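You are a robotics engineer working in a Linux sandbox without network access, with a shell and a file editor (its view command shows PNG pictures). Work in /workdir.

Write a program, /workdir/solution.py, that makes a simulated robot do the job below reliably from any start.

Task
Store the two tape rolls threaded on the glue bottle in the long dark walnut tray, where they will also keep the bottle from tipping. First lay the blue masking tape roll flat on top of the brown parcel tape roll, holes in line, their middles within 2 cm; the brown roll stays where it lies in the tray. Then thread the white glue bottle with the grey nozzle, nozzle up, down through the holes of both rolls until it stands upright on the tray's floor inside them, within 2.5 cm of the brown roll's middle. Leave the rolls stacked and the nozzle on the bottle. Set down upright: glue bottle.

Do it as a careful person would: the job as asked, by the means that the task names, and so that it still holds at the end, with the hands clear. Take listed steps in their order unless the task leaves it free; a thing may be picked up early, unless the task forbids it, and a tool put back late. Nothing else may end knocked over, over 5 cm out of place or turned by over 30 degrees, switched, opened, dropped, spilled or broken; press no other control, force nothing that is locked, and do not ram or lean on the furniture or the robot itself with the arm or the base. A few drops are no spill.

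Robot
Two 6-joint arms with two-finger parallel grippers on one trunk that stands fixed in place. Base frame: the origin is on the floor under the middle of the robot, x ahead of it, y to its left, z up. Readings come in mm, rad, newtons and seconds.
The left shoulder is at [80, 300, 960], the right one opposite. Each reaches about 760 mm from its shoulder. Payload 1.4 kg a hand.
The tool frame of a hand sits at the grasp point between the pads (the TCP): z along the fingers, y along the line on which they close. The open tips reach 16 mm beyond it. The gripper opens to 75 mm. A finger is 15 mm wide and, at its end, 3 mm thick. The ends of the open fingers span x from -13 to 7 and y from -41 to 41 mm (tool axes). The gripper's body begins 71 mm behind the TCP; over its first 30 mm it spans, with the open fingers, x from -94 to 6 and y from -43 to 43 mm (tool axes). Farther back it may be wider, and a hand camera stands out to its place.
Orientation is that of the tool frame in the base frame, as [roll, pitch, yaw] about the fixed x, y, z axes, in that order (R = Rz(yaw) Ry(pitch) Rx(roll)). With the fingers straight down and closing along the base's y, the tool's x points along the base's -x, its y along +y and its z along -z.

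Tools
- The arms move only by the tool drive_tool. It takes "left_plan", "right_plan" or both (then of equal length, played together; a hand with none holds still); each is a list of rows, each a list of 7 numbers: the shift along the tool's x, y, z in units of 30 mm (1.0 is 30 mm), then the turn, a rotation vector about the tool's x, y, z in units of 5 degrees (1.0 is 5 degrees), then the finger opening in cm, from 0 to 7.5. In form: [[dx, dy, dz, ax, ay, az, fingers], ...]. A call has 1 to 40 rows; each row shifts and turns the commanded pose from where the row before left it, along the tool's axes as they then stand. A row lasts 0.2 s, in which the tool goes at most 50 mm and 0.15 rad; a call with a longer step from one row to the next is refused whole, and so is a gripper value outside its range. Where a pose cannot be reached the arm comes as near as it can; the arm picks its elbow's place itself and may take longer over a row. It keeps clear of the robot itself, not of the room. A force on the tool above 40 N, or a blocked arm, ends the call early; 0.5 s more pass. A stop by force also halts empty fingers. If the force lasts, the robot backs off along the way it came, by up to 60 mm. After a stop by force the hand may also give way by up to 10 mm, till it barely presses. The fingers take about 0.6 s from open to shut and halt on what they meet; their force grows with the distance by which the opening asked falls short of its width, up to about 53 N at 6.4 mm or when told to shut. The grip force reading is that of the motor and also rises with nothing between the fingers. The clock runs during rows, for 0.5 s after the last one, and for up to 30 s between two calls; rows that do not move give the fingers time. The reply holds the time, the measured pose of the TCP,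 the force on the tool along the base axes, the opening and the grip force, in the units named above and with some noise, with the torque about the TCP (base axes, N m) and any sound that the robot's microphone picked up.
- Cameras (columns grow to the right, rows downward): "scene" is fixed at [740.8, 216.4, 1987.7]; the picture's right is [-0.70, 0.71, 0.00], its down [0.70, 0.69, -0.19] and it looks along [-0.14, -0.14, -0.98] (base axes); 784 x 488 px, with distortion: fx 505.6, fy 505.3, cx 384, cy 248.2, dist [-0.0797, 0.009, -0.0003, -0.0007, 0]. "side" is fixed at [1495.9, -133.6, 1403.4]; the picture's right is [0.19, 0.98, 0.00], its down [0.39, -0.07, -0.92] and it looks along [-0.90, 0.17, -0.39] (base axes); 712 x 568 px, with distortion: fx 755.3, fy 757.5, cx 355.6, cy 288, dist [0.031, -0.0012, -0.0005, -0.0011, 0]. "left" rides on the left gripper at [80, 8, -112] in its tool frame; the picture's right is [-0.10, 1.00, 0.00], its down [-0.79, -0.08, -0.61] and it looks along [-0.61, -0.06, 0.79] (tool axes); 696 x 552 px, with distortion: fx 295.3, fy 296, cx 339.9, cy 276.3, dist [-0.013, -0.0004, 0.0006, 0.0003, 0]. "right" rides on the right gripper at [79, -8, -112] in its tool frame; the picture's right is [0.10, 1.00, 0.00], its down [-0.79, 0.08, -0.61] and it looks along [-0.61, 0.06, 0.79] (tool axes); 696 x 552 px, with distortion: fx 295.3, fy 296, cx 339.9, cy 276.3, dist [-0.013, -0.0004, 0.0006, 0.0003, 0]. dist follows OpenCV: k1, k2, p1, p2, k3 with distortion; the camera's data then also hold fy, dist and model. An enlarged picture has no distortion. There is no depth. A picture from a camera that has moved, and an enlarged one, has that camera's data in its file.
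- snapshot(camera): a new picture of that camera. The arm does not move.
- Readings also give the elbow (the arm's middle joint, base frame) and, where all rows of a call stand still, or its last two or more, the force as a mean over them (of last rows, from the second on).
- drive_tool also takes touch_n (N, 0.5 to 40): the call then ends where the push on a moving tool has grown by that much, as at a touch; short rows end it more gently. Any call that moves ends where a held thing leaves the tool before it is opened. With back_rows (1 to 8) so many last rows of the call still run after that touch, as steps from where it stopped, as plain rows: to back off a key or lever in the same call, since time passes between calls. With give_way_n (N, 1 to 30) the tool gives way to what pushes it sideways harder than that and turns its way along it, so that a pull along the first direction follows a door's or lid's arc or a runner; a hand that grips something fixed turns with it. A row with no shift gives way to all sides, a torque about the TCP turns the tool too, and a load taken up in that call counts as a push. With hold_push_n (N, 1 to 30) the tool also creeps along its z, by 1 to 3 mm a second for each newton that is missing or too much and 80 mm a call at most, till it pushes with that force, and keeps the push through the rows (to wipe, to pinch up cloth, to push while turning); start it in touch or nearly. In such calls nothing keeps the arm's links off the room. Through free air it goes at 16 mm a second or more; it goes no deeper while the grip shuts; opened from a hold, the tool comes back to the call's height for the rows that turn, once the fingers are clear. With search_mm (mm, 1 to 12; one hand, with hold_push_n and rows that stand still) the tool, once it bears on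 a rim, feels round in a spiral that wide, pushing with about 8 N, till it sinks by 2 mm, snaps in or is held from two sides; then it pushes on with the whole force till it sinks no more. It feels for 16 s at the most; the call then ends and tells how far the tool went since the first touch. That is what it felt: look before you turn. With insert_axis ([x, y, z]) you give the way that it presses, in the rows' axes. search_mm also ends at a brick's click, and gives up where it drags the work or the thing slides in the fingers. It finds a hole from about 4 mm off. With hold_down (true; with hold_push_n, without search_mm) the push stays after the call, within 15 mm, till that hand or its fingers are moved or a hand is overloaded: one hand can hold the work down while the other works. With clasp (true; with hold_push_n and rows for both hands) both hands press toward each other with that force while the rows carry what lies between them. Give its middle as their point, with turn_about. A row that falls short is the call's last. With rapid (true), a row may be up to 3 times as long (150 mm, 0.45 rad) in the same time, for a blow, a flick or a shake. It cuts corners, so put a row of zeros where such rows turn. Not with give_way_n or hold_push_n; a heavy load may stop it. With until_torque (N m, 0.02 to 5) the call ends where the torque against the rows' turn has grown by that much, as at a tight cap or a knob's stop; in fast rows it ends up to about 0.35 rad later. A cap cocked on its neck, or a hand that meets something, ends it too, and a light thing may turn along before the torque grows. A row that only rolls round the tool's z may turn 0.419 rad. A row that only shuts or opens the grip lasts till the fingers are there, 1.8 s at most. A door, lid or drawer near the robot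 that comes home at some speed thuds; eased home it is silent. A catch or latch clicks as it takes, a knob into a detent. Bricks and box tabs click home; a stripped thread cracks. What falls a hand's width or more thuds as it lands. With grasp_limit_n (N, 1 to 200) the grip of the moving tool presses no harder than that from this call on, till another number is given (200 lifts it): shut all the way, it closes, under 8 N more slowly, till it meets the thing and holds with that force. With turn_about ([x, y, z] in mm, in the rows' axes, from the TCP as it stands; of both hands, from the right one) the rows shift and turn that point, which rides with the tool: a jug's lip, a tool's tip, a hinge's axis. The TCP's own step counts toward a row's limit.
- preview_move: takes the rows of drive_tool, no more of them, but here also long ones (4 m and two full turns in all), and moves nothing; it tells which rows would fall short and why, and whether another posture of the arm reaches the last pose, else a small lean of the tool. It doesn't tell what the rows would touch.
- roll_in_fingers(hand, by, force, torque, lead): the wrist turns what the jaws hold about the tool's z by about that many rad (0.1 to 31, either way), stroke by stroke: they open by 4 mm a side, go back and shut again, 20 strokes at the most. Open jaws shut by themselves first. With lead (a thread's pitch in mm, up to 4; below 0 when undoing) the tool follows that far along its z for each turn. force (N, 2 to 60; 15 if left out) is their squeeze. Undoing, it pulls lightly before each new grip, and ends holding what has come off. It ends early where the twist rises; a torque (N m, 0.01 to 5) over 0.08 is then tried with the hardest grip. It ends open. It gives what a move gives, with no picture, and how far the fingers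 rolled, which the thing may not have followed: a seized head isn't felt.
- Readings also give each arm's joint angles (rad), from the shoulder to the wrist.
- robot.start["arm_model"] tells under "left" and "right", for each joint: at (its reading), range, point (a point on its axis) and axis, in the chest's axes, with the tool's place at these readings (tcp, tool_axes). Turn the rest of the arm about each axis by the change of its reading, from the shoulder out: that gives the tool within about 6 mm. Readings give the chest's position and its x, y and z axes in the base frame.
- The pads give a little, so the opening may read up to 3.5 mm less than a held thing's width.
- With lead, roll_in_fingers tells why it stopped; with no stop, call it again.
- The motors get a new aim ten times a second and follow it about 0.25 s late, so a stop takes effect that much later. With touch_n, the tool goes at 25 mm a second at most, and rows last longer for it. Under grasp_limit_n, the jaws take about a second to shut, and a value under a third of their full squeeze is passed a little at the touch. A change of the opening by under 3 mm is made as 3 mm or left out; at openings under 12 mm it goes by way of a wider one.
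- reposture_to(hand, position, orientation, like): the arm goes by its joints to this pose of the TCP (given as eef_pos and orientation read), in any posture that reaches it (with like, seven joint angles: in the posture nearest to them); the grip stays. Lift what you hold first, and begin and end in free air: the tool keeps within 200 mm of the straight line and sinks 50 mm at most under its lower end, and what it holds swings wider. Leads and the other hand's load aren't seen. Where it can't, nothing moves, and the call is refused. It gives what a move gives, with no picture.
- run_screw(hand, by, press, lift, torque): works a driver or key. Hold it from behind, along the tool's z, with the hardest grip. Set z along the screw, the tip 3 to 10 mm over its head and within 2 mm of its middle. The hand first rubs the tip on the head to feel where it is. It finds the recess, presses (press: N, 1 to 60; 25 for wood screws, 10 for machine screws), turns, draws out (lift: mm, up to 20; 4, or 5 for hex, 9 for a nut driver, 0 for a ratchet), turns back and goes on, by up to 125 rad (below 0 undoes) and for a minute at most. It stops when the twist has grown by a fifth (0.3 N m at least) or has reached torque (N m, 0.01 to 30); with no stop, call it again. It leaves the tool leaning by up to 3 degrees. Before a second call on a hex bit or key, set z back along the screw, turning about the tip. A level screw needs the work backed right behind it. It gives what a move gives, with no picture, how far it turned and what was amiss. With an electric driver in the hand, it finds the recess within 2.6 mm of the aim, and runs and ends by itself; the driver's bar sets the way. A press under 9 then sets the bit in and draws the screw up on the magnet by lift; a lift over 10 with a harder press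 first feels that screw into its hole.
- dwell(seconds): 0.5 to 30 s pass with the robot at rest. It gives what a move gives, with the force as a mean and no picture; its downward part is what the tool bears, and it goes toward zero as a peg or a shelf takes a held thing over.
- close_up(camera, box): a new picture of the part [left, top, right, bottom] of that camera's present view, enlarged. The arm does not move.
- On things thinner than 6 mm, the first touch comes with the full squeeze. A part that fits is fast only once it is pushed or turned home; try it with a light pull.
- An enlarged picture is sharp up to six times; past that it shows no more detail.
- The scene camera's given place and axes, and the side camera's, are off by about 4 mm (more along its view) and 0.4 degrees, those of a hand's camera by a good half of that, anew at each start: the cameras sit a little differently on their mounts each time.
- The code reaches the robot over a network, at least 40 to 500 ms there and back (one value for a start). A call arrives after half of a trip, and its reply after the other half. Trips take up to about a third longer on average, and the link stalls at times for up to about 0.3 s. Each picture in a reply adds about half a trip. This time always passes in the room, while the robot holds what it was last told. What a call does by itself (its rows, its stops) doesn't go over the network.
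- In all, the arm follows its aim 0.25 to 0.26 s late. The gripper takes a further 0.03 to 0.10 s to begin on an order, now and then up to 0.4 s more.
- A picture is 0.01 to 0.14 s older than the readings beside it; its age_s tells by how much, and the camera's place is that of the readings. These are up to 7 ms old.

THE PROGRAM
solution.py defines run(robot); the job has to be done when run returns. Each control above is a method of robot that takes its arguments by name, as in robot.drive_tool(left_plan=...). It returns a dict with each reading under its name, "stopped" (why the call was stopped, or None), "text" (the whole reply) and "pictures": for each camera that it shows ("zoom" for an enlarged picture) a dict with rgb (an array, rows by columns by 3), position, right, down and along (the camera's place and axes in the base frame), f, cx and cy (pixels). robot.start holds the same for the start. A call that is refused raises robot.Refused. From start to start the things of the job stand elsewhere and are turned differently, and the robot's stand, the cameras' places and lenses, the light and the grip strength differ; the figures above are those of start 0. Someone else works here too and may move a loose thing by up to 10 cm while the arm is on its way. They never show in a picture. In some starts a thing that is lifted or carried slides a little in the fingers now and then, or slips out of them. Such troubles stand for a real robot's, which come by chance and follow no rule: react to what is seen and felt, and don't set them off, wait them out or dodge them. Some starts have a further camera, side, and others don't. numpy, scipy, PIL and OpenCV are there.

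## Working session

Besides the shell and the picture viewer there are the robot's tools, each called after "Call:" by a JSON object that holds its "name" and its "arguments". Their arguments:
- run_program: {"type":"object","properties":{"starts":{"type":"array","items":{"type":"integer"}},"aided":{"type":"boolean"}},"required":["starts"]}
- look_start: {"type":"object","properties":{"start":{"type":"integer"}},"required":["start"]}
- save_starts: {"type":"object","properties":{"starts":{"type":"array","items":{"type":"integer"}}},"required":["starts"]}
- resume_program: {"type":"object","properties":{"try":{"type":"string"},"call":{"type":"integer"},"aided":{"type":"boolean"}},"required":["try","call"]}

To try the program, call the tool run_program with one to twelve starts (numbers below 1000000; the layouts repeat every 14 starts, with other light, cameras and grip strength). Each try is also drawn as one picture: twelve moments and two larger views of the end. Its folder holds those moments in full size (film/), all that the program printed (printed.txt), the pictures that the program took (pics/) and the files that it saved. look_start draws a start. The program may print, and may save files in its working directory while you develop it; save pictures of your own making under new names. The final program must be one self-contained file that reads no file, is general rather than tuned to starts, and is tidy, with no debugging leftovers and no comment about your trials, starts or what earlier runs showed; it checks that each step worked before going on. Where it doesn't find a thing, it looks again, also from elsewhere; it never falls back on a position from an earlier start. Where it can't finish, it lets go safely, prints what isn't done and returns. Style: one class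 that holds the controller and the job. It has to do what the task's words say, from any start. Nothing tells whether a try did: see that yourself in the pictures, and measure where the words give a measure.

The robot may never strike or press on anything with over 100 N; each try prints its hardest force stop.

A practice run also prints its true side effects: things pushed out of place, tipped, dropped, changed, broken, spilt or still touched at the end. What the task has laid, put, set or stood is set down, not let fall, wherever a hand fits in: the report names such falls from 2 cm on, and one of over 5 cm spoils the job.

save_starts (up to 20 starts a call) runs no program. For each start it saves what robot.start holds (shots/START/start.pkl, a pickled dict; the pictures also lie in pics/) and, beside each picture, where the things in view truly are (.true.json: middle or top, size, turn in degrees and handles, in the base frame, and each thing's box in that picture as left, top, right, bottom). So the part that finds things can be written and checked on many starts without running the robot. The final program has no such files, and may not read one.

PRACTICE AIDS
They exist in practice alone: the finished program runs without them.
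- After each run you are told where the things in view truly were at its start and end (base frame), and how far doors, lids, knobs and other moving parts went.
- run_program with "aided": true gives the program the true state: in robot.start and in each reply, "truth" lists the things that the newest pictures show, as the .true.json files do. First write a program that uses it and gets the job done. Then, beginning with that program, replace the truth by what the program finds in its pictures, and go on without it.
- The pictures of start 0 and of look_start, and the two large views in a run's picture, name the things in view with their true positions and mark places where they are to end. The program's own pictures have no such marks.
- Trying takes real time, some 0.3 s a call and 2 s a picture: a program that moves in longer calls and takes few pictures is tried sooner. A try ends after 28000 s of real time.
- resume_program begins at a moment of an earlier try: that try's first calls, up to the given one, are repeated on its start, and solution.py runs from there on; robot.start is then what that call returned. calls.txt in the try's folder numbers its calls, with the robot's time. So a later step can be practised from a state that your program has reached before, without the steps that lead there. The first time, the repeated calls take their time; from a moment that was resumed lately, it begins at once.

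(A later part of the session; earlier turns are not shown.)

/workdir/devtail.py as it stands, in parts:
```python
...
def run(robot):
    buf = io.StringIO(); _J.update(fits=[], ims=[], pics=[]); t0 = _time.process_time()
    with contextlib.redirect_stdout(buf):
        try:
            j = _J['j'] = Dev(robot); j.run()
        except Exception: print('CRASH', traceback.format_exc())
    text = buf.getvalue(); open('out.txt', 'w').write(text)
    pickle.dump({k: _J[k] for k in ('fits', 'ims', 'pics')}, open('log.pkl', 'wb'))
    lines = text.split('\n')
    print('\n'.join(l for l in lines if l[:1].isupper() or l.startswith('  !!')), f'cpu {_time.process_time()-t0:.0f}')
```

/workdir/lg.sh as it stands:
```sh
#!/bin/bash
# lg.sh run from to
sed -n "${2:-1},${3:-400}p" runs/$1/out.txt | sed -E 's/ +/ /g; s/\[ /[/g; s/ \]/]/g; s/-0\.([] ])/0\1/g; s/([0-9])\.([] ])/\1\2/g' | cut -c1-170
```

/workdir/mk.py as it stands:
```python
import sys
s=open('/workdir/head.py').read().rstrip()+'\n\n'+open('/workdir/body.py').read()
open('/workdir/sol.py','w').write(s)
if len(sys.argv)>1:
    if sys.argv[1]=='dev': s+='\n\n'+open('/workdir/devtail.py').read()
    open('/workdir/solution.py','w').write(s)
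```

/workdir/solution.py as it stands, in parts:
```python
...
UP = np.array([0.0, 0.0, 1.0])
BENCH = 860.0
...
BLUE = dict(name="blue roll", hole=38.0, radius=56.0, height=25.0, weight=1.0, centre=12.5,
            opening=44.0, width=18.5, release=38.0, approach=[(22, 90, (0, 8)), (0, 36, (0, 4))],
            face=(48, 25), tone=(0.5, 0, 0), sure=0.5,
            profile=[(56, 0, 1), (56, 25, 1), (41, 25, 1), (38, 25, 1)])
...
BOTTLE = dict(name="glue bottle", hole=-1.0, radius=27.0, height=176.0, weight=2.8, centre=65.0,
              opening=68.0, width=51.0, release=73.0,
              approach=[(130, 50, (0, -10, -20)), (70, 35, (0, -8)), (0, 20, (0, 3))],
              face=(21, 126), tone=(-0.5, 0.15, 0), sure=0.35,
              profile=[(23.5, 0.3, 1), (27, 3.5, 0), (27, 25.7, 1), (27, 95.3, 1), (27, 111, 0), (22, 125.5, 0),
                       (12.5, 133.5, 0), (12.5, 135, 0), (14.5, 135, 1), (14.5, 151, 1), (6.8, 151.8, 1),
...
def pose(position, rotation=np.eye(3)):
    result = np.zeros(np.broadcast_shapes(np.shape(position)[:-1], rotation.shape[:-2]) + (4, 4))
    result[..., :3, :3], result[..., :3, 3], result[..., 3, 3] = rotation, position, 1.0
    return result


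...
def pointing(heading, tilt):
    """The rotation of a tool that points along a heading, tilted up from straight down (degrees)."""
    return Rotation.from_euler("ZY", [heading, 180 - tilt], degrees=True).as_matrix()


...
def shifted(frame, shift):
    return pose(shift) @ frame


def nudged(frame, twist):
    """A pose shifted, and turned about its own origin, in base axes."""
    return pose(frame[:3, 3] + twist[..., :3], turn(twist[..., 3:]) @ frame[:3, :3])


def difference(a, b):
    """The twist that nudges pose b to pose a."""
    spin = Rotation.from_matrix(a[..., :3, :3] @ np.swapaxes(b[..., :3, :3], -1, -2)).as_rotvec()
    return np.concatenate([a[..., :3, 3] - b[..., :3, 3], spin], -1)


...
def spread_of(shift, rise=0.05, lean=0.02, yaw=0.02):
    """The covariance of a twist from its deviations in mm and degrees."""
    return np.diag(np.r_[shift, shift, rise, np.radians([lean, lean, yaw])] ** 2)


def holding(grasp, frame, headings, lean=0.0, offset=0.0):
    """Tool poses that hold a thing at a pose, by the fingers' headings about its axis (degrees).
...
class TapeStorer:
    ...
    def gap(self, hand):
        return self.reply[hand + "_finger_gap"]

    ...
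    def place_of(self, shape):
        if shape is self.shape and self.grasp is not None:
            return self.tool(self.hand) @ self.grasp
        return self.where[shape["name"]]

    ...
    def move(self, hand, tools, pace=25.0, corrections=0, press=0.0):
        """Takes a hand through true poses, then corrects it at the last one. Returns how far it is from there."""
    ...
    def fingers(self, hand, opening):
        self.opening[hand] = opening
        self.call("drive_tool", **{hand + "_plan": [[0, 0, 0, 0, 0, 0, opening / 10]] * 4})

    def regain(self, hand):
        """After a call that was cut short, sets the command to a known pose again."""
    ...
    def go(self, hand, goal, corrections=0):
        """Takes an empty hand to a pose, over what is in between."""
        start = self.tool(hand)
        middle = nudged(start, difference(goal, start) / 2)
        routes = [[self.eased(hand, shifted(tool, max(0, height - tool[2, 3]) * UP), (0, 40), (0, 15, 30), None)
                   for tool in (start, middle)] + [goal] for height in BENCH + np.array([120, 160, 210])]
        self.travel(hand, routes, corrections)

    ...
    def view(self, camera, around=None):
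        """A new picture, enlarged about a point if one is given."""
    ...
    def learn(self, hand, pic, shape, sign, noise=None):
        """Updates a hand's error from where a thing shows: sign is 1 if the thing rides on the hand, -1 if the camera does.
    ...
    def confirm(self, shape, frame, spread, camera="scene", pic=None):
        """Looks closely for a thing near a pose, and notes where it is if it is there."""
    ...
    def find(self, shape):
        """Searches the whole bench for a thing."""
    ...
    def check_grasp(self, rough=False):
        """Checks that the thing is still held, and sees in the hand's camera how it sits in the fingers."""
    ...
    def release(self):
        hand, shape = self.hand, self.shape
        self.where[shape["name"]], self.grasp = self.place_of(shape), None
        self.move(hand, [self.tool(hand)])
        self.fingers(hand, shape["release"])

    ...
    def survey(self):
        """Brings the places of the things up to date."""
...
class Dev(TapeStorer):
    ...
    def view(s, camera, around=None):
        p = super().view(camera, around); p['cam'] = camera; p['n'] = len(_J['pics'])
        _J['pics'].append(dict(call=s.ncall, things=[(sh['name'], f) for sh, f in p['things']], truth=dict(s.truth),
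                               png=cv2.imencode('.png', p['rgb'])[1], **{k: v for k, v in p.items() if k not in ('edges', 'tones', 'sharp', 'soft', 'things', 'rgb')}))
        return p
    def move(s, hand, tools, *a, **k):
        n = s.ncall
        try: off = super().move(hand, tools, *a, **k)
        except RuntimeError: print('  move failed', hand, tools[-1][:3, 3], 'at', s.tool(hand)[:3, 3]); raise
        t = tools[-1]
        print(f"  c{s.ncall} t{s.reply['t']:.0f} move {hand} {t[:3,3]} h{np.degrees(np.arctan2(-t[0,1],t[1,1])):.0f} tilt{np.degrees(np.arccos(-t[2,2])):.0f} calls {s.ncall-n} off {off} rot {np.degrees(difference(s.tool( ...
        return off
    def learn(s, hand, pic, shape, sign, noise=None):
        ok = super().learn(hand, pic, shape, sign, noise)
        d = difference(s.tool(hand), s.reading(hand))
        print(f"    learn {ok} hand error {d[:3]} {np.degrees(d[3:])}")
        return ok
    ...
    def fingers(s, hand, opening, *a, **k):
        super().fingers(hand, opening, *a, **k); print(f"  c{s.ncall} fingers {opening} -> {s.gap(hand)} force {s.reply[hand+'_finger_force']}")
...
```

Call:
{"name": "run_program", "arguments": {"starts": [1,4,6,5], "aided": true}}

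```text
start 1: the program ran to its end; ended at 265 s after 209 calls; force stops 0; side effects: none; picture: runs/009_start1/film.png
truly, at the start (base frame, mm): masking tape middle [556.0, 258.0, 872.0], turned 83.0 degrees; parcel tape roll middle [658.0, 32.0, 890.0], turned 0.0 degrees; glue bottle middle [642.0, -124.0, 934.0], turned 17.0 degrees; walnut tray middle [758.0, 32.0, 909.0], turned 0.0 degrees; fibreboard offcut middle [561.0, -300.0, 884.0], turned 66.0 degrees; thin lath middle [564.0, -422.0, 866.0], turned 5.0 degrees; short plank middle [602.0, -238.0, 871.0], turned 0.0 degrees; spruce slat middle [602.0, -470.0, 865.0], turned 13.0 degrees; stained rail middle [652.0, -378.0, 871.0], turned 0.0 degrees; inner runner rail middle [645.0, -420.0, 892.0], slid to 0.0 (shut 0.0, open 140.0); drawer runner middle [646.0, -420.0, 891.0], turned -21.0 degrees; glue nozzle cap middle [642.0, -124.0, 1016.0], turned 17.0 degrees; tapered strip middle [608.0, -530.0, 869.0], turned 6.0 degrees; squat block middle [735.0, -450.0, 873.0], turned 90.0 degrees; pine block middle [810.0, -473.0, 883.0], turned 0.0 degrees
truly, at the end (base frame, mm): masking tape middle [557.0, 257.0, 872.0], turned 55.0 degrees; parcel tape roll middle [658.0, 32.0, 890.0], turned 0.0 degrees; glue bottle middle [642.0, -124.0, 934.0], turned 17.0 degrees; walnut tray middle [758.0, 32.0, 909.0], turned 0.0 degrees; fibreboard offcut middle [561.0, -300.0, 884.0], turned 66.0 degrees; thin lath middle [564.0, -422.0, 866.0], turned 5.0 degrees; short plank middle [602.0, -238.0, 871.0], turned 0.0 degrees; spruce slat middle [602.0, -470.0, 865.0], turned 13.0 degrees; stained rail middle [652.0, -378.0, 871.0], turned 0.0 degrees; inner runner rail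 middle [645.0, -420.0, 892.0], slid to 0.0 (shut 0.0, open 140.0); drawer runner middle [646.0, -420.0, 891.0], turned -21.0 degrees; glue nozzle cap middle [642.0, -124.0, 1016.0], turned 17.0 degrees; tapered strip middle [608.0, -530.0, 869.0], turned 6.0 degrees; squat block middle [735.0, -450.0, 873.0], turned 90.0 degrees; grey primed box middle [920.0, 275.0, 940.0], turned 0.0 degrees; pine block middle [810.0, -473.0, 883.0], turned 0.0 degrees
truly, parts that move: inner runner rail slides from 0 (shut) to 140 (open) mm: 0 at the start, 0 to 0 on the way, 0 at the end
 cpu 24

start 4: the program ran to its end; ended at 41 s after 34 calls; force stops 0; side effects: none; picture: runs/009_start4/film.png
truly, at the start (base frame, mm): masking tape middle [578.0, 301.0, 872.0], turned -107.0 degrees; parcel tape roll middle [658.0, 82.0, 890.0], turned 0.0 degrees; glue bottle middle [616.0, -72.0, 934.0], turned -136.0 degrees; walnut tray middle [758.0, 82.0, 909.0], turned 0.0 degrees; thin lath middle [564.0, -372.0, 866.0], turned 5.0 degrees; fibreboard offcut middle [561.0, -250.0, 884.0], turned 66.0 degrees; short plank middle [602.0, -188.0, 871.0], turned 0.0 degrees; spruce slat middle [602.0, -420.0, 865.0], turned 13.0 degrees; stained rail middle [652.0, -328.0, 871.0], turned 0.0 degrees; inner runner rail middle [645.0, -370.0, 892.0], slid to 0.0 (shut 0.0, open 140.0); drawer runner middle [646.0, -370.0, 891.0], turned -21.0 degrees; tapered strip middle [608.0, -480.0, 869.0], turned 6.0 degrees; glue nozzle cap middle [616.0, -72.0, 1016.0], turned -136.0 degrees; clipped box side middle [763.0, -528.0, 902.0], turned -3.0 degrees
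truly, at the end (base frame, mm): masking tape middle [627.0, 325.0, 872.0], turned -107.0 degrees; parcel tape roll middle [658.0, 82.0, 890.0], turned 0.0 degrees; glue bottle middle [616.0, -72.0, 934.0], turned -136.0 degrees; walnut tray middle [758.0, 82.0, 909.0], turned 0.0 degrees; thin lath middle [564.0, -372.0, 866.0], turned 5.0 degrees; fibreboard offcut middle [561.0, -250.0, 884.0], turned 66.0 degrees; short plank middle [602.0, -188.0, 871.0], turned 0.0 degrees; spruce slat middle [602.0, -420.0, 865.0], turned 13.0 degrees; stained rail middle [652.0, -328.0, 871.0], turned 0.0 degrees; inner runner rail middle [645.0, -370.0, 892.0], slid to 0.0 (shut 0.0, open 140.0); drawer runner middle [646.0, -370.0, 891.0], turned -21.0 degrees; tapered strip middle [608.0, -480.0, 869.0], turned 6.0 degrees; glue nozzle cap middle [616.0, -72.0, 1016.0], turned -136.0 degrees; grey primed box middle [920.0, 325.0, 940.0], turned 0.0 degrees; clipped box side middle [763.0, -528.0, 902.0], turned -3.0 degrees
truly, parts that move: inner runner rail slides from 0 (shut) to 140 (open) mm: 0 at the start, 0 to 0 on the way, 0 at the end
CRASH Traceback (most recent call last): cpu 10

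start 6: the program ran to its end; ended at 329 s after 203 calls; force stops 0; side effects: none; picture: runs/009_start6/film.png
truly, at the start (base frame, mm): masking tape middle [574.0, 257.0, 872.0], turned 2.0 degrees; parcel tape roll middle [658.0, 32.0, 890.0], turned 0.0 degrees; glue bottle middle [699.0, -131.0, 934.0], turned 133.0 degrees; walnut tray middle [758.0, 32.0, 909.0], turned 0.0 degrees; fibreboard offcut middle [561.0, -300.0, 884.0], turned 66.0 degrees; thin lath middle [564.0, -422.0, 866.0], turned 5.0 degrees; short plank middle [602.0, -238.0, 871.0], turned 0.0 degrees; spruce slat middle [602.0, -470.0, 865.0], turned 13.0 degrees; stained rail middle [652.0, -378.0, 871.0], turned 0.0 degrees; inner runner rail middle [645.0, -420.0, 892.0], slid to 0.0 (shut 0.0, open 140.0); drawer runner middle [646.0, -420.0, 891.0], turned -21.0 degrees; tapered strip middle [608.0, -530.0, 869.0], turned 6.0 degrees; squat block middle [735.0, -450.0, 873.0], turned 90.0 degrees; glue nozzle cap middle [699.0, -131.0, 1016.0], turned 133.0 degrees; pine block middle [810.0, -473.0, 883.0], turned 0.0 degrees
truly, at the end (base frame, mm): masking tape middle [577.0, 254.0, 872.0], turned -76.0 degrees; parcel tape roll middle [658.0, 32.0, 890.0], turned 0.0 degrees; glue bottle middle [699.0, -131.0, 934.0], turned 133.0 degrees; walnut tray middle [758.0, 32.0, 909.0], turned 0.0 degrees; fibreboard offcut middle [561.0, -300.0, 884.0], turned 66.0 degrees; thin lath middle [564.0, -422.0, 866.0], turned 5.0 degrees; short plank middle [602.0, -238.0, 871.0], turned 0.0 degrees; spruce slat middle [602.0, -470.0, 865.0], turned 13.0 degrees; stained rail middle [652.0, -378.0, 871.0], turned 0.0 degrees; inner runner rail middle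 [645.0, -420.0, 892.0], slid to 0.0 (shut 0.0, open 140.0); drawer runner middle [646.0, -420.0, 891.0], turned -21.0 degrees; tapered strip middle [608.0, -530.0, 869.0], turned 6.0 degrees; squat block middle [735.0, -450.0, 873.0], turned 90.0 degrees; glue nozzle cap middle [699.0, -131.0, 1016.0], turned 133.0 degrees; grey primed box middle [920.0, 275.0, 940.0], turned 0.0 degrees; pine block middle [810.0, -473.0, 883.0], turned 0.0 degrees
truly, parts that move: inner runner rail slides from 0 (shut) to 140 (open) mm: 0 at the start, 0 to 0 on the way, 0 at the end
 cpu 23

start 5: the program ran to its end; ended at 268 s after 214 calls; force stops 0; side effects: none; picture: runs/009_start5/film.png
truly, at the start (base frame, mm): masking tape middle [504.0, 238.0, 872.0], turned -160.0 degrees; parcel tape roll middle [658.0, 32.0, 890.0], turned 0.0 degrees; glue bottle middle [664.0, -134.0, 934.0], turned -13.0 degrees; walnut tray middle [758.0, 32.0, 909.0], turned 0.0 degrees; fibreboard offcut middle [561.0, -300.0, 884.0], turned 66.0 degrees; thin lath middle [564.0, -422.0, 866.0], turned 5.0 degrees; short plank middle [602.0, -238.0, 871.0], turned 0.0 degrees; stained rail middle [652.0, -378.0, 871.0], turned 0.0 degrees; spruce slat middle [602.0, -470.0, 865.0], turned 13.0 degrees; inner runner rail middle [645.0, -420.0, 892.0], slid to 0.0 (shut 0.0, open 140.0); drawer runner middle [646.0, -420.0, 891.0], turned -21.0 degrees; tapered strip middle [608.0, -530.0, 869.0], turned 6.0 degrees; glue nozzle cap middle [664.0, -134.0, 1016.0], turned -13.0 degrees; squat block middle [735.0, -450.0, 873.0], turned 90.0 degrees; pine block middle [810.0, -473.0, 883.0], turned 0.0 degrees
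truly, at the end (base frame, mm): masking tape middle [503.0, 236.0, 872.0], turned 167.0 degrees; parcel tape roll middle [658.0, 32.0, 890.0], turned 0.0 degrees; glue bottle middle [664.0, -134.0, 934.0], turned -13.0 degrees; walnut tray middle [758.0, 32.0, 909.0], turned 0.0 degrees; fibreboard offcut middle [561.0, -300.0, 884.0], turned 66.0 degrees; thin lath middle [564.0, -422.0, 866.0], turned 5.0 degrees; short plank middle [602.0, -238.0, 871.0], turned 0.0 degrees; stained rail middle [652.0, -378.0, 871.0], turned 0.0 degrees; spruce slat middle [602.0, -470.0, 865.0], turned 13.0 degrees; inner runner rail middle [645.0, -420.0, 892.0], slid to 0.0 (shut 0.0, open 140.0); drawer runner middle [646.0, -420.0, 891.0], turned -21.0 degrees; tapered strip middle [608.0, -530.0, 869.0], turned 6.0 degrees; glue nozzle cap middle [664.0, -134.0, 1016.0], turned -13.0 degrees; squat block middle [735.0, -450.0, 873.0], turned 90.0 degrees; pine block middle [810.0, -473.0, 883.0], turned 0.0 degrees
truly, parts that move: inner runner rail slides from 0 (shut) to 140 (open) mm: 0 at the start, 0 to 0 on the way, 0 at the end
 cpu 24
```

```bash
cd /workdir && for s in 1 4 6 5; do echo start $s; grep -h -A8 CRASH runs/009_start$s/out.txt | tail -3; grep -h "^EXP" runs/009_start$s/out.txt | sed -E 's/ +/ /g; s/\[ /[/g; s/ \]/]/g; s/-0\.([] ])/0\1/g; s/([0-9])\.([] ])/\1\2/g;s/EXP //'; done
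```

```text
start 1
h17 f200 z-0.5 gap 19.8 close [0.7 -2.1 0] [0 0.1 0] | gap 19.8 True [1.2 0.3 -1.2] [0 0.1 0] tilt 1
h20 f30 z1.2 gap 19.5 close [1.8 -2.4 -0.1] [0 0.2 0] | gap 19.5 True [-0.1 0.5 0.1] [0 0 0] tilt 0
h20 f200 z-0.7 gap 19.5 close [0.2 -1.5 -0.4] [0 0.3 0] | LOST the left arm was stopped (stopped in row 4 (left hand): the 
h20 f15 z0.4 gap 19.0 close [-0.8 -1.7 -0.9] [0.1 0.3 0] | gap 19.0 True [0.1 -0.1 -0.2] [-0.4 -0.3 0] tilt 1
h20 f30 z0.4 gap 19.0 close [-0.8 -1.8 0.1] [0.2 0.2 0] | gap 15.2 False [0 0 0] [0 0 0] tilt 2
h20 f15 z0.6 gap 20.0 close [0.9 -1.4 0] [0 0.3 0] | gap 19.2 True [4.2 0.7 -1.1] [-0.3 -5.7 0] tilt 5
h17 f200 z0.1 gap 19.2 close [-1.8 -2.1 0.2] [0.5 0.1 0] | gap 19.0 True [0 -0.1 0.4] [0.1 0 0] tilt 0
h17 f15 z0.5 gap 20.5 close [-0.6 -1.9 -0.3] [0.2 0.3 0] | gap 20.2 True [0.2 -0.2 -0.5] [-0.9 -0.4 0] tilt 1
h17 f30 z-0.5 gap 19.8 close [-2.3 -3.7 -0.1] [0 0.3 0] | gap 19.5 True [1.3 0.1 -0.4] [-0.3 -1.8 0] tilt 2
h17 f15 z0.3 gap 20.2 close [-0.9 -0.8 -0.2] [0.2 0.3 0] | gap 20.2 True [-0.1 -0.4 -0.1] [0 0 0] tilt 0
h20 f200 z-0.3 gap 18.5 close [-0.9 -2.2 -0.2] [0 0.2 0] | gap 17.5 False [0 0 0] [0 0 0] tilt 9
h17 f30 z0.4 gap 20.0 close [-0.5 -1.9 0.8] [0.2 0.3 0] | gap 19.5 True [1.1 0.4 0.4] [1.4 -2.8 0] tilt 2
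start 4
    ~~~~~~~~~~~~~^^
  File "solution.py", line 740, in check_grasp
    raise RuntimeError(f"the {self.shape['name']} is not held as it should be")
h17 f200 z-0.8 gap 19.4 close [-1.2 0.8 -0.5] [0 0 0] | gap 18.7 True [2 -0.5 -0.7] [-2 -3.5 0] tilt 4
start 6
h17 f30 z-0.5 gap 18.6 close [2.2 -1.9 0.9] [0.5 -0.1 0] | gap 17.6 True [3.1 -1 -0.7] [-2.5 -6.2 0] tilt 7
h17 f200 z-0.5 gap 18.4 close [2.2 -2.2 -0.3] [0.5 0.3 0] | gap 17.8 True [1.7 -0.4 -0.6] [-1.2 -2.5 0] tilt 3
h20 f30 z-0.8 gap 17.6 close [4 -1.1 -0.4] [0.1 0 0] | gap 17.6 True [-0.1 0.7 0] [-0.1 0 0] tilt 0
h17 f200 z-1.2 gap 19.2 close [1.3 -1.1 0.2] [0.4 0.1 0] | gap 19.2 True [0.1 0.6 0.1] [0.2 0 0] tilt 0
h20 f30 z-1.1 gap 18.4 close [2.7 -1.7 0.1] [0 0.2 0] | gap 18.4 True [0.5 0.4 -0.4] [-0.1 -0.1 0] tilt 0
h20 f15 z-0.2 gap 19.8 close [5.2 -3.3 -0.3] [0.2 0.2 0] | LOST the left arm was stopped (stopped in row 1 (left hand): the 
h17 f30 z0.9 gap 19.6 close [4.2 -1.8 0.1] [-0.1 0.2 0] | gap 19.2 True [2.3 -0.2 -0.3] [-0.6 -3.2 0] tilt 4
h17 f15 z-1.2 gap 19.2 close [2.7 -3.4 0.5] [0 0.1 0] | LOST the left arm was stopped (stopped in row 1 (left hand): the 
h17 f15 z-0.6 gap 19.8 close [2.1 -2.7 0.1] [0 0.3 0] | gap 19.8 True [0.3 0 0.2] [0 -0.1 0] tilt 0
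h20 f200 z1.3 gap 18.8 close [3.6 -4.1 1.1] [0.3 0.2 0] | gap 18.4 True [6.4 3.1 -1] [0.1 -4.6 0] tilt 4
h20 f15 z-1.0 gap 18.6 close [3.7 -3.8 0] [0.1 0.2 0] | gap 17.8 True [3.9 -1.3 -3.3] [-4.4 -6.1 0] tilt 8
h20 f200 z-0.1 gap 19.2 close [5.3 -1.9 -0.3] [0.7 0.2 0] | gap 19.2 True [0.3 0.4 0.3] [0.1 -0.1 0] tilt 1
start 5
h20 f30 z-0.6 gap 19.7 close [4 -2.5 -0.3] [0 0.3 0] | gap 19.7 True [1.1 0 -0.1] [0 -0.1 0] tilt 0
h17 f200 z0.7 gap 19.7 close [2 -2.1 -0.4] [0 0.2 0] | gap 19.7 True [0.3 0.4 0] [0.1 -0.2 0] tilt 0
h20 f30 z-0.4 gap 18.6 close [2.2 -3.5 -1.1] [0.1 0.3 0] | gap 18.6 True [0.5 0.3 0.3] [-0.1 -0.1 0] tilt 0
h17 f15 z0.9 gap 20.0 close [0.9 -2.1 -0.5] [0.1 0.3 0] | gap 19.7 True [0.8 0.3 0] [0 -0.2 0] tilt 0
h20 f15 z-0.2 gap 20.5 close [0.2 -2.5 -0.8] [0 0.3 0] | gap 20.5 True [0.3 -0.4 0.1] [0.1 -0.1 0] tilt 0
h20 f200 z0.6 gap 19.7 close [2.6 -3.7 -0.4] [0 0 0] | gap 19.7 True [0.4 0.7 -0.4] [0.1 -0.1 0] tilt 0
h17 f200 z0.2 gap 19.4 close [0.7 -2.1 -0.3] [0.7 -0.4 0] | gap 19.2 True [0.2 0.1 0.4] [0.2 0 0] tilt 0
h17 f30 z0.7 gap 19.7 close [1.3 -2.6 -0.8] [0.1 0.1 0] | gap 19.7 True [-0.5 0 -0.2] [0 0.1 0] tilt 0
h20 f200 z-0.9 gap 19.2 close [1.1 -3.2 -0.5] [0 0 0] | gap 19.2 True [0 -0.5 0.2] [-0.1 0 0] tilt 0
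h17 f30 z0.6 gap 20.0 close [1 -3.4 -3.6] [1.5 3 0] | gap 20.0 True [0.3 -0.4 2.4] [-1.6 -2.8 0] tilt 1
h17 f15 z0.4 gap 20.0 close [1.5 -2.6 -0.5] [0.2 0.2 0] | gap 20.0 True [0.3 0.3 0.3] [0.1 -0.1 0] tilt 0
h20 f15 z-0.6 gap 19.4 close [2 -2.7 -0.6] [0.1 0.3 0] | gap 19.4 True [0.4 0.3 0.2] [0.1 -0.1 0] tilt 0
```

```bash
cd /workdir
cat > exp2.py <<'EOF'
def _exp(s):
    s.survey(); hand='right'; rng=np.random.default_rng(int(s.place_of(BLUE)[0,3]*10))
    s.hand,s.shape,s.opening[hand]=hand,BOTTLE,68.0
    first=True; home=s.place_of(BOTTLE)
    trials=[(h,d) for h in (88,96,106) for d in (0,15)]*2
    for k in rng.permutation(len(trials)):
        h,d=trials[k]; heading=20
        R=pointing(0,68); grasp=np.linalg.inv(pose(h*UP+d*R[:,2],R))
        if first:
            s.go(hand,holding(grasp,s.place_of(BOTTLE),heading,offset=[-130,0,50])); first=False
            s.doubt[hand][9:,9:]=s.unsure['glue bottle']; s.learn(hand,s.view(hand),BOTTLE,-1)
        s.move(hand,[holding(grasp,s.place_of(BOTTLE),heading,offset=[-90,0,35])],corrections=1)
        if not s.confirm(BOTTLE,pose([*s.place_of(BOTTLE)[:2,3],BENCH]),spread_of(8)):
            try: s.find(BOTTLE)
            except LookupError: print('EXP gone',s.truth['glue bottle']); return
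            s.go(hand,holding(grasp,s.place_of(BOTTLE),heading,offset=[-90,0,35]))
        s.doubt[hand][9:],s.doubt[hand][:,9:]=0,0; s.doubt[hand][9:,9:]=spread_of(3); s.learn(hand,s.view(hand),BOTTLE,-1)
        tool=holding(grasp,s.place_of(BOTTLE),heading)
        off=s.move(hand,[shifted(tool,15*UP),tool],pace=12,corrections=1)
        s.fingers(hand,0)
        s.grasp=np.linalg.inv(s.tool(hand))@s.place_of(BOTTLE); g0=s.grasp; gap0=s.gap(hand)
        s.check_grasp(); g1=s.grasp; lev=s.tool(hand)
        def rel(a,b):
            d=difference(lev@a@pose(h*UP),lev@b@pose(h*UP))
            return f"{d[:3]} {np.degrees(d[3:])}"
        out=f"EXP h{h} d{d} gap {gap0}"
        try:
            up=shifted(tool,35*UP)
            s.move(hand,[shifted(tool,20*UP)],pace=12); s.move(hand,[up]);
            s.move(hand,[nudged(up,np.r_[30,0,10,0,0,0.2]),up]); s.move(hand,[nudged(up,np.r_[-30,0,10,0,0,-0.2]),up])
            ok=s.check_grasp(); T=s.truth['glue bottle']
            out+=f" | gap {s.gap(hand)} {ok} {rel(s.grasp,g1)} tilt {T['tilt']} z {T['centre'][2]}"
            s.move(hand,[holding(s.grasp,shifted(home,-3*UP),heading)],pace=8,press=0.8)
            s.release()
        except RuntimeError as e:
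            z=s.place_of(BOTTLE)[2,3]-BENCH
            s.where['glue bottle']=home; s.grasp=None; g=s.gap(hand); s.fingers(hand,73); s.view('scene',home[:3,3]); T=s.truth['glue bottle']
            out+=f" | LOST at {z:.0f} gap {g} {str(e)[25:80]} {T['centre']} tilt {T['tilt']}"
            s.move(hand,[holding(grasp,home,heading,offset=[-90,0,60])]); s.regain(hand)
            if T['tilt']>20: print(out); return
        print(out)
Dev.run=_exp
EOF
python3 mk.py dev && cat exp2.py >> solution.py && sed -i "s/if l\[:1\].isupper() or l.startswith('  !!')/if l.startswith('CRASH')/" solution.py
```

```text
(no output)
```

Call:
{"name": "run_program", "arguments": {"starts": [1,4,6,15], "aided": true}}

```text
start 1: the program ran to its end; ended at 250 s after 188 calls; force stops 0; side effects: none; picture: runs/010_start1/film.png
truly, at the start (base frame, mm): masking tape middle [556.0, 258.0, 872.0], turned 83.0 degrees; parcel tape roll middle [658.0, 32.0, 890.0], turned 0.0 degrees; glue bottle middle [642.0, -124.0, 934.0], turned 17.0 degrees; walnut tray middle [758.0, 32.0, 909.0], turned 0.0 degrees; fibreboard offcut middle [561.0, -300.0, 884.0], turned 66.0 degrees; thin lath middle [564.0, -422.0, 866.0], turned 5.0 degrees; short plank middle [602.0, -238.0, 871.0], turned 0.0 degrees; spruce slat middle [602.0, -470.0, 865.0], turned 13.0 degrees; stained rail middle [652.0, -378.0, 871.0], turned 0.0 degrees; inner runner rail middle [645.0, -420.0, 892.0], slid to 0.0 (shut 0.0, open 140.0); drawer runner middle [646.0, -420.0, 891.0], turned -21.0 degrees; glue nozzle cap middle [642.0, -124.0, 1016.0], turned 17.0 degrees; tapered strip middle [608.0, -530.0, 869.0], turned 6.0 degrees; squat block middle [735.0, -450.0, 873.0],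 turned 90.0 degrees; pine block middle [810.0, -473.0, 883.0], turned 0.0 degrees
truly, at the end (base frame, mm): masking tape middle [556.0, 258.0, 872.0], turned 83.0 degrees; parcel tape roll middle [658.0, 32.0, 890.0], turned 0.0 degrees; glue bottle middle [659.0, -126.0, 934.0], turned 20.0 degrees; walnut tray middle [758.0, 32.0, 909.0], turned 0.0 degrees; glue nozzle cap middle [659.0, -126.0, 1016.0], turned 20.0 degrees; short plank middle [602.0, -238.0, 871.0], turned 0.0 degrees; fibreboard offcut middle [561.0, -300.0, 884.0], turned 66.0 degrees; stained rail middle [652.0, -378.0, 871.0], turned 0.0 degrees; chunky block middle [875.0, -285.0, 878.0], turned 0.0 degrees; inner runner rail middle [645.0, -420.0, 892.0], slid to 0.0 (shut 0.0, open 140.0); drawer runner middle [646.0, -420.0, 891.0], turned -21.0 degrees; poplar block middle [980.0, -123.0, 874.0], turned 0.0 degrees; cut list middle [968.0, -265.0, 861.0], its own corners [[923.0, -322.0, 860.0], [1027.0, -307.0, 860.0], [1013.0, -208.0, 860.0], [909.0, -223.0, 860.0]], 100% lying open; corner brace middle [1035.0, -217.0, 892.0], turned -28.0 degrees; black strip middle [1032.0, 80.0, 926.0], turned 90.0 degrees; spare aluminium rail middle [1035.0, 68.0, 890.0], turned 0.0 degrees
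truly, parts that move: inner runner rail slides from 0 (shut) to 140 (open) mm: 0 at the start, 0 to 0 on the way, 0 at the end
 cpu 22

start 4: the program ran to its end; ended at 158 s after 127 calls; force stops 0; side effects: walnut tray is still touched; picture: runs/010_start4/film.png
truly, at the start (base frame, mm): masking tape middle [578.0, 301.0, 872.0], turned -107.0 degrees; parcel tape roll middle [658.0, 82.0, 890.0], turned 0.0 degrees; glue bottle middle [616.0, -72.0, 934.0], turned -136.0 degrees; walnut tray middle [758.0, 82.0, 909.0], turned 0.0 degrees; thin lath middle [564.0, -372.0, 866.0], turned 5.0 degrees; fibreboard offcut middle [561.0, -250.0, 884.0], turned 66.0 degrees; short plank middle [602.0, -188.0, 871.0], turned 0.0 degrees; spruce slat middle [602.0, -420.0, 865.0], turned 13.0 degrees; stained rail middle [652.0, -328.0, 871.0], turned 0.0 degrees; inner runner rail middle [645.0, -370.0, 892.0], slid to 0.0 (shut 0.0, open 140.0); drawer runner middle [646.0, -370.0, 891.0], turned -21.0 degrees; tapered strip middle [608.0, -480.0, 869.0], turned 6.0 degrees; glue nozzle cap middle [616.0, -72.0, 1016.0], turned -136.0 degrees; clipped box side middle [763.0, -528.0, 902.0], turned -3.0 degrees
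truly, at the end (base frame, mm): masking tape middle [578.0, 301.0, 872.0], turned -107.0 degrees; parcel tape roll middle [661.0, 84.0, 890.0], turned 0.0 degrees; glue bottle middle [614.0, -63.0, 934.0], turned -109.0 degrees; walnut tray middle [761.0, 84.0, 908.0], turned 0.0 degrees; glue nozzle cap middle [614.0, -63.0, 1016.0], turned -109.0 degrees; short plank middle [602.0, -188.0, 871.0], turned 0.0 degrees; fibreboard offcut middle [561.0, -250.0, 884.0], turned 66.0 degrees; stained rail middle [652.0, -328.0, 871.0], turned 0.0 degrees; chunky block middle [875.0, -235.0, 878.0], turned 0.0 degrees; inner runner rail middle [645.0, -370.0, 892.0], slid to 0.0 (shut 0.0, open 140.0); drawer runner middle [646.0, -370.0, 891.0], turned -21.0 degrees; thin lath middle [564.0, -372.0, 866.0], turned 5.0 degrees; poplar block middle [980.0, -73.0, 874.0], turned 0.0 degrees; spruce slat middle [602.0, -420.0, 865.0], turned 13.0 degrees; cut list middle [968.0, -215.0, 861.0], its own corners [[923.0, -272.0, 860.0], [1027.0, -257.0, 860.0], [1013.0, -158.0, 860.0], [909.0, -173.0, 860.0]], 100% lying open; corner brace middle [1035.0, -167.0, 892.0], turned -28.0 degrees
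truly, parts that move: inner runner rail slides from 0 (shut) to 140 (open) mm: 0 at the start, 0 to 0 on the way, 0 at the end
CRASH Traceback (most recent call last): cpu 17

start 6: the program ran to its end; ended at 316 s after 185 calls; force stops 0; side effects: none; picture: runs/010_start6/film.png
truly, at the start (base frame, mm): masking tape middle [574.0, 257.0, 872.0], turned 2.0 degrees; parcel tape roll middle [658.0, 32.0, 890.0], turned 0.0 degrees; glue bottle middle [699.0, -131.0, 934.0], turned 133.0 degrees; walnut tray middle [758.0, 32.0, 909.0], turned 0.0 degrees; fibreboard offcut middle [561.0, -300.0, 884.0], turned 66.0 degrees; thin lath middle [564.0, -422.0, 866.0], turned 5.0 degrees; short plank middle [602.0, -238.0, 871.0], turned 0.0 degrees; spruce slat middle [602.0, -470.0, 865.0], turned 13.0 degrees; stained rail middle [652.0, -378.0, 871.0], turned 0.0 degrees; inner runner rail middle [645.0, -420.0, 892.0], slid to 0.0 (shut 0.0, open 140.0); drawer runner middle [646.0, -420.0, 891.0], turned -21.0 degrees; tapered strip middle [608.0, -530.0, 869.0], turned 6.0 degrees; squat block middle [735.0, -450.0, 873.0], turned 90.0 degrees; glue nozzle cap middle [699.0, -131.0, 1016.0], turned 133.0 degrees; pine block middle [810.0, -473.0, 883.0], turned 0.0 degrees
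truly, at the end (base frame, mm): masking tape middle [574.0, 257.0, 872.0], turned 2.0 degrees; parcel tape roll middle [658.0, 32.0, 890.0], turned 0.0 degrees; glue bottle middle [702.0, -142.0, 934.0], turned 146.0 degrees; walnut tray middle [758.0, 32.0, 909.0], turned 0.0 degrees; glue nozzle cap middle [702.0, -142.0, 1016.0], turned 146.0 degrees; short plank middle [602.0, -238.0, 871.0], turned 0.0 degrees; fibreboard offcut middle [561.0, -300.0, 884.0], turned 66.0 degrees; chunky block middle [875.0, -285.0, 878.0], turned 0.0 degrees; stained rail middle [652.0, -378.0, 871.0], turned 0.0 degrees; poplar block middle [980.0, -123.0, 874.0], turned 0.0 degrees; cut list middle [968.0, -265.0, 861.0], its own corners [[923.0, -322.0, 860.0], [1027.0, -307.0, 860.0], [1013.0, -208.0, 860.0], [909.0, -223.0, 860.0]], 100% lying open; inner runner rail middle [645.0, -420.0, 892.0], slid to 0.0 (shut 0.0, open 140.0); drawer runner middle [646.0, -420.0, 891.0], turned -21.0 degrees; corner brace middle [1035.0, -217.0, 892.0], turned -28.0 degrees; thin lath middle [564.0, -422.0, 866.0], turned 5.0 degrees; spruce slat middle [602.0, -470.0, 865.0], turned 13.0 degrees
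truly, parts that move: inner runner rail slides from 0 (shut) to 140 (open) mm: 0 at the start, 0 to 0 on the way, 0 at the end
 cpu 22

start 15: the program ran to its end; ended at 242 s after 189 calls; force stops 0; side effects: none; picture: runs/010_start15/film.png
truly, at the start (base frame, mm): masking tape middle [556.0, 258.0, 872.0], turned 83.0 degrees; parcel tape roll middle [658.0, 32.0, 890.0], turned 0.0 degrees; glue bottle middle [642.0, -124.0, 934.0], turned 17.0 degrees; walnut tray middle [758.0, 32.0, 909.0], turned 0.0 degrees; fibreboard offcut middle [561.0, -300.0, 884.0], turned 66.0 degrees; thin lath middle [564.0, -422.0, 866.0], turned 5.0 degrees; short plank middle [602.0, -238.0, 871.0], turned 0.0 degrees; spruce slat middle [602.0, -470.0, 865.0], turned 13.0 degrees; stained rail middle [652.0, -378.0, 871.0], turned 0.0 degrees; inner runner rail middle [645.0, -420.0, 892.0], slid to 0.0 (shut 0.0, open 140.0); drawer runner middle [646.0, -420.0, 891.0], turned -21.0 degrees; glue nozzle cap middle [642.0, -124.0, 1016.0], turned 17.0 degrees; tapered strip middle [608.0, -530.0, 869.0], turned 6.0 degrees
truly, at the end (base frame, mm): masking tape middle [556.0, 258.0, 872.0], turned 83.0 degrees; parcel tape roll middle [658.0, 32.0, 890.0], turned 0.0 degrees; glue bottle middle [647.0, -131.0, 934.0], turned 32.0 degrees; walnut tray middle [758.0, 32.0, 909.0], turned 0.0 degrees; glue nozzle cap middle [647.0, -131.0, 1016.0], turned 32.0 degrees; short plank middle [602.0, -238.0, 871.0], turned 0.0 degrees; fibreboard offcut middle [561.0, -300.0, 884.0], turned 66.0 degrees; stained rail middle [652.0, -378.0, 871.0], turned 0.0 degrees; chunky block middle [875.0, -285.0, 878.0], turned 0.0 degrees; inner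 runner rail middle [645.0, -420.0, 892.0], slid to 0.0 (shut 0.0, open 140.0); drawer runner middle [646.0, -420.0, 891.0], turned -21.0 degrees; thin lath middle [564.0, -422.0, 866.0], turned 5.0 degrees; poplar block middle [980.0, -123.0, 874.0], turned 0.0 degrees; spruce slat middle [602.0, -470.0, 865.0], turned 13.0 degrees; cut list middle [968.0, -265.0, 861.0], its own corners [[923.0, -322.0, 860.0], [1027.0, -307.0, 860.0], [1013.0, -208.0, 860.0], [909.0, -223.0, 860.0]], 100% lying open; corner brace middle [1035.0, -217.0, 892.0], turned -28.0 degrees
truly, parts that move: inner runner rail slides from 0 (shut) to 140 (open) mm: 0 at the start, 0 to 0 on the way, 0 at the end
 cpu 22
```

```bash
cd /workdir && for s in 1 4 6 15; do echo start $s; grep -h -A28 CRASH runs/010_start$s/out.txt | tail -3; grep -h "^EXP" runs/010_start$s/out.txt | sed -E 's/ +/ /g; s/\[ /[/g; s/ \]/]/g; s/-0\.([] ])/0\1/g; s/([0-9])\.([] ])/\1\2/g;s/EXP //'; done
```

```text
start 1
h96 d0 gap 52.8 | gap 52.5 True [-0.2 -0.3 0.2] [-0.1 -0.1 0] tilt 1 z 972.0
h106 d0 gap 52.5 | LOST at 44 gap 27.0 (stopped in row 6 (right hand): the held thing left th [645.0, -128.0, 934.0] tilt 0
h106 d15 gap 51.0 | gap 51.0 True [0 -0.3 -0.5] [-0.2 0.1 0] tilt 0 z 972.0
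h96 d15 gap 51.2 | LOST at 54 gap 26.5 (stopped in row 1 (right hand): the held thing left th [652.0, -131.0, 934.0] tilt 0
h106 d0 gap 52.8 | gap 52.5 True [-1.8 -0.8 -1.9] [0.1 -1.4 0] tilt 2 z 972.0
h96 d15 gap 51.2 | gap 50.8 True [-1.8 -4.2 1.1] [0.6 -1.6 0] tilt 4 z 974.0
h96 d0 gap 52.5 | gap 52.5 True [-0.2 -0.2 -0.1] [-0.1 0 0] tilt 0 z 973.0
h88 d0 gap 52.5 | gap 52.5 True [-0.1 -0.4 0.6] [0 -0.7 0] tilt 0 z 969.0
h88 d15 gap 51.0 | gap 51.0 True [0.4 0 1] [0.1 0 0] tilt 0 z 973.0
h88 d0 gap 52.5 | gap 52.5 True [-0.2 -0.2 -5.9] [0 -0.4 0] tilt 2 z 964.0
h106 d15 gap 51.2 | gap 50.8 True [-2.9 -0.8 -0.4] [0.1 -1.7 0] tilt 3 z 973.0
h88 d15 gap 51.5 | gap 52.2 False [0 0 0] [0 0 0] tilt 2 z 943.0
start 4
    raise RuntimeError(f"something is in the {hand} hand's way")
RuntimeError: something is in the right hand's way

h96 d0 gap 53.4 | gap 53.4 True [9.7 5.9 0.2] [-0.2 0.7 0] tilt 0 z 971.0
h106 d0 gap 53.0 | gap 52.4 True [-1 -0.1 0.6] [0.6 -0.7 0] tilt 2 z 970.0
h106 d15 gap 50.7 | gap 50.7 True [-0.2 -0.1 0.4] [0.2 0 0] tilt 1 z 965.0
h88 d15 gap 50.7 | gap 50.7 True [0.8 0.2 1.1] [-0.1 0.5 0] tilt 1 z 967.0
h96 d15 gap 50.7 | gap 49.6 True [-2.2 -0.9 -4.2] [0.8 -1.2 0] tilt 3 z 950.0
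h106 d15 gap 50.7 | gap 50.3 True [-3.6 -0.7 -0.8] [1 -1.7 0] tilt 2 z 961.0
h96 d0 gap 52.4 | gap 52.4 True [-0.3 -0.2 -3.8] [0.7 -0.3 0] tilt 2 z 969.0
start 6
h88 d15 gap 51.2 | gap 51.2 True [-0.3 -0.2 1.3] [0.4 -0.8 0] tilt 1 z 974.0
h96 d0 gap 53.0 | gap 53.0 True [0.7 -1.9 0.6] [0.3 -0.1 0] tilt 1 z 972.0
h106 d0 gap 52.8 | gap 52.4 True [-1.7 0 -1.1] [0.5 -0.4 0] tilt 2 z 975.0
h96 d0 gap 52.4 | gap 52.2 True [-2.4 -0.5 -2] [0.1 -1.9 0] tilt 5 z 972.0
h106 d0 gap 53.6 | gap 52.6 True [-1.4 -0.1 -1.1] [-1.3 -1 0] tilt 1 z 976.0
h96 d15 gap 51.0 | gap 51.0 True [0.3 -0.8 0.3] [0.2 -0.1 0] tilt 1 z 974.0
h88 d15 gap 51.2 | gap 50.6 True [-4 -1.7 0.7] [1.5 -2.7 0] tilt 5 z 976.0
h88 d0 gap 52.6 | gap 52.6 True [0.9 -0.2 2.5] [0.2 -0.4 0] tilt 1 z 975.0
h88 d0 gap 52.8 | gap 52.4 True [-1.5 -0.7 -3.1] [0.6 -1.1 0] tilt 2 z 972.0
h106 d15 gap 51.2 | LOST at 45 gap 26.0 h there [705.0, -145.0, 934.0] tilt 0
h96 d15 gap 51.0 | LOST at 46 gap 25.6 ld as it should be [703.0, -151.0, 934.0] tilt 0
h106 d15 gap 51.2 | gap 51.2 True [0.3 -0.4 0] [0.1 0 0] tilt 1 z 975.0
start 15
h106 d0 gap 52.8 | gap 52.4 True [-0.3 -0.3 -1.8] [-0.7 0.8 0] tilt 3 z 970.0
h106 d15 gap 51.9 | gap 51.7 True [0.2 0 0.2] [-0.1 0.1 0] tilt 0 z 971.0
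h88 d15 gap 51.7 | gap 50.6 False [0 0 0] [0 0 0] tilt 6 z 971.0
h106 d0 gap 53.2 | gap 52.8 True [0.1 0 -0.4] [-0.2 -0.2 0] tilt 1 z 972.0
h96 d15 gap 51.9 | gap 51.9 True [0.2 0.5 0.9] [-0.2 0.2 0] tilt 0 z 971.0
h106 d15 gap 51.9 | gap 51.3 True [-4.9 -1.7 -0.1] [0.6 -2.8 0] tilt 4 z 971.0
h88 d15 gap 51.9 | gap 51.3 True [-3 -1.3 0.9] [0.2 -1.6 0] tilt 3 z 972.0
h88 d0 gap 52.8 | LOST at 61 gap 27.3 (stopped in row 6 (right hand): the held thing left th [644.0, -131.0, 934.0] tilt 0
h96 d0 gap 53.5 | gap 52.8 True [0.8 1.1 -0.2] [-0.1 0.6 0] tilt 1 z 973.0
h96 d0 gap 52.6 | gap 52.6 True [0 -0.7 0.4] [0 -0.1 0] tilt 0 z 971.0
h96 d15 gap 51.9 | LOST at 69 gap 27.5 (stopped in row 6 (right hand): the held thing left th [668.0, -132.0, 934.0] tilt 0
h88 d0 gap 53.7 | gap 53.7 True [0.6 0.2 0.4] [0 -0.2 0] tilt 1 z 973.0
```

```bash
cd /workdir
cat > exp3.py <<'EOF'
def _exp(s):
    s.survey(); hand='right'; rng=np.random.default_rng(int(s.place_of(BLUE)[0,3]*10))
    s.hand,s.shape,s.opening[hand]=hand,BOTTLE,68.0
    first=True; home=s.place_of(BOTTLE)
    for k in range(14):
        h,d=96,8; heading=20
        R=pointing(0,68); grasp=np.linalg.inv(pose(h*UP+d*R[:,2],R))
        if first:
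            s.go(hand,holding(grasp,s.place_of(BOTTLE),heading,offset=[-130,0,50])); first=False
            s.doubt[hand][9:,9:]=s.unsure['glue bottle']; s.learn(hand,s.view(hand),BOTTLE,-1)
        s.move(hand,[holding(grasp,s.place_of(BOTTLE),heading,offset=[-90,0,35])])
        if not s.confirm(BOTTLE,pose([*s.place_of(BOTTLE)[:2,3],BENCH]),spread_of(8)):
            try: s.find(BOTTLE)
            except LookupError: print('EXP gone',s.truth['glue bottle']); return
            s.go(hand,holding(grasp,s.place_of(BOTTLE),heading,offset=[-90,0,35]))
        s.doubt[hand][9:],s.doubt[hand][:,9:]=0,0; s.doubt[hand][9:,9:]=spread_of(3); s.learn(hand,s.view(hand),BOTTLE,-1)
        tool=holding(grasp,s.place_of(BOTTLE),heading)
        off=s.move(hand,[shifted(tool,15*UP),tool],pace=12,corrections=1)
        s.fingers(hand,0)
        s.grasp=np.linalg.inv(s.tool(hand))@s.place_of(BOTTLE); g1=s.grasp; gap0=s.gap(hand); lev=s.tool(hand)
        def rel(a,b):
            d=difference(lev@a@pose(h*UP),lev@b@pose(h*UP))
            return f"{d[:3]} {np.degrees(d[3:])}"
        out=f"EXP gap {gap0}"; stage=0; t0=s.reply['t']
        try:
            up=holding(grasp,shifted(s.place_of(BOTTLE),115*UP),heading,4)
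            for stage,tools in enumerate([[shifted(tool,35*UP)],[up],[nudged(up,np.r_[0,-40,0,0,0,0.2])],[up],[up],[nudged(up,np.r_[0,-40,0,0,0,0.2])],[up],[shifted(tool,55*UP)]]):
                s.move(hand,tools)
                if abs(s.gap(hand)-gap0)>6: raise RuntimeError('gap')
            ok=s.check_grasp(); T=s.truth['glue bottle']
            out+=f" | gap {s.gap(hand)} {ok} {rel(s.grasp,g1)} tilt {T['tilt']} z {T['centre'][2]} t {s.reply['t']-t0:.0f}"
            s.move(hand,[holding(s.grasp,shifted(home,-3*UP),heading)],pace=8,press=0.8)
            s.release()
        except RuntimeError as e:
            z=s.place_of(BOTTLE)[2,3]-BENCH; g=s.gap(hand); s.view(hand); s.view('scene',home[:3,3]); T=s.truth['glue bottle']
            out+=f" | LOST stage {stage} t {s.reply['t']-t0:.0f} at {z:.0f} gap {g} {str(e)[25:80]} {T['centre']} tilt {T['tilt']}"
            s.where['glue bottle']=home; s.grasp=None
            if T['tilt']>20 or T['centre'][2]>940: print(out); return
            s.fingers(hand,73); s.move(hand,[holding(grasp,home,heading,offset=[-90,0,90])]); s.regain(hand)
        print(out)
Dev.run=_exp
EOF
python3 mk.py dev && cat exp3.py >> solution.py && sed -i "s/if l\[:1\].isupper() or l.startswith('  !!')/if l.startswith('CRASH')/" solution.py
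```

```text
(no output)
```

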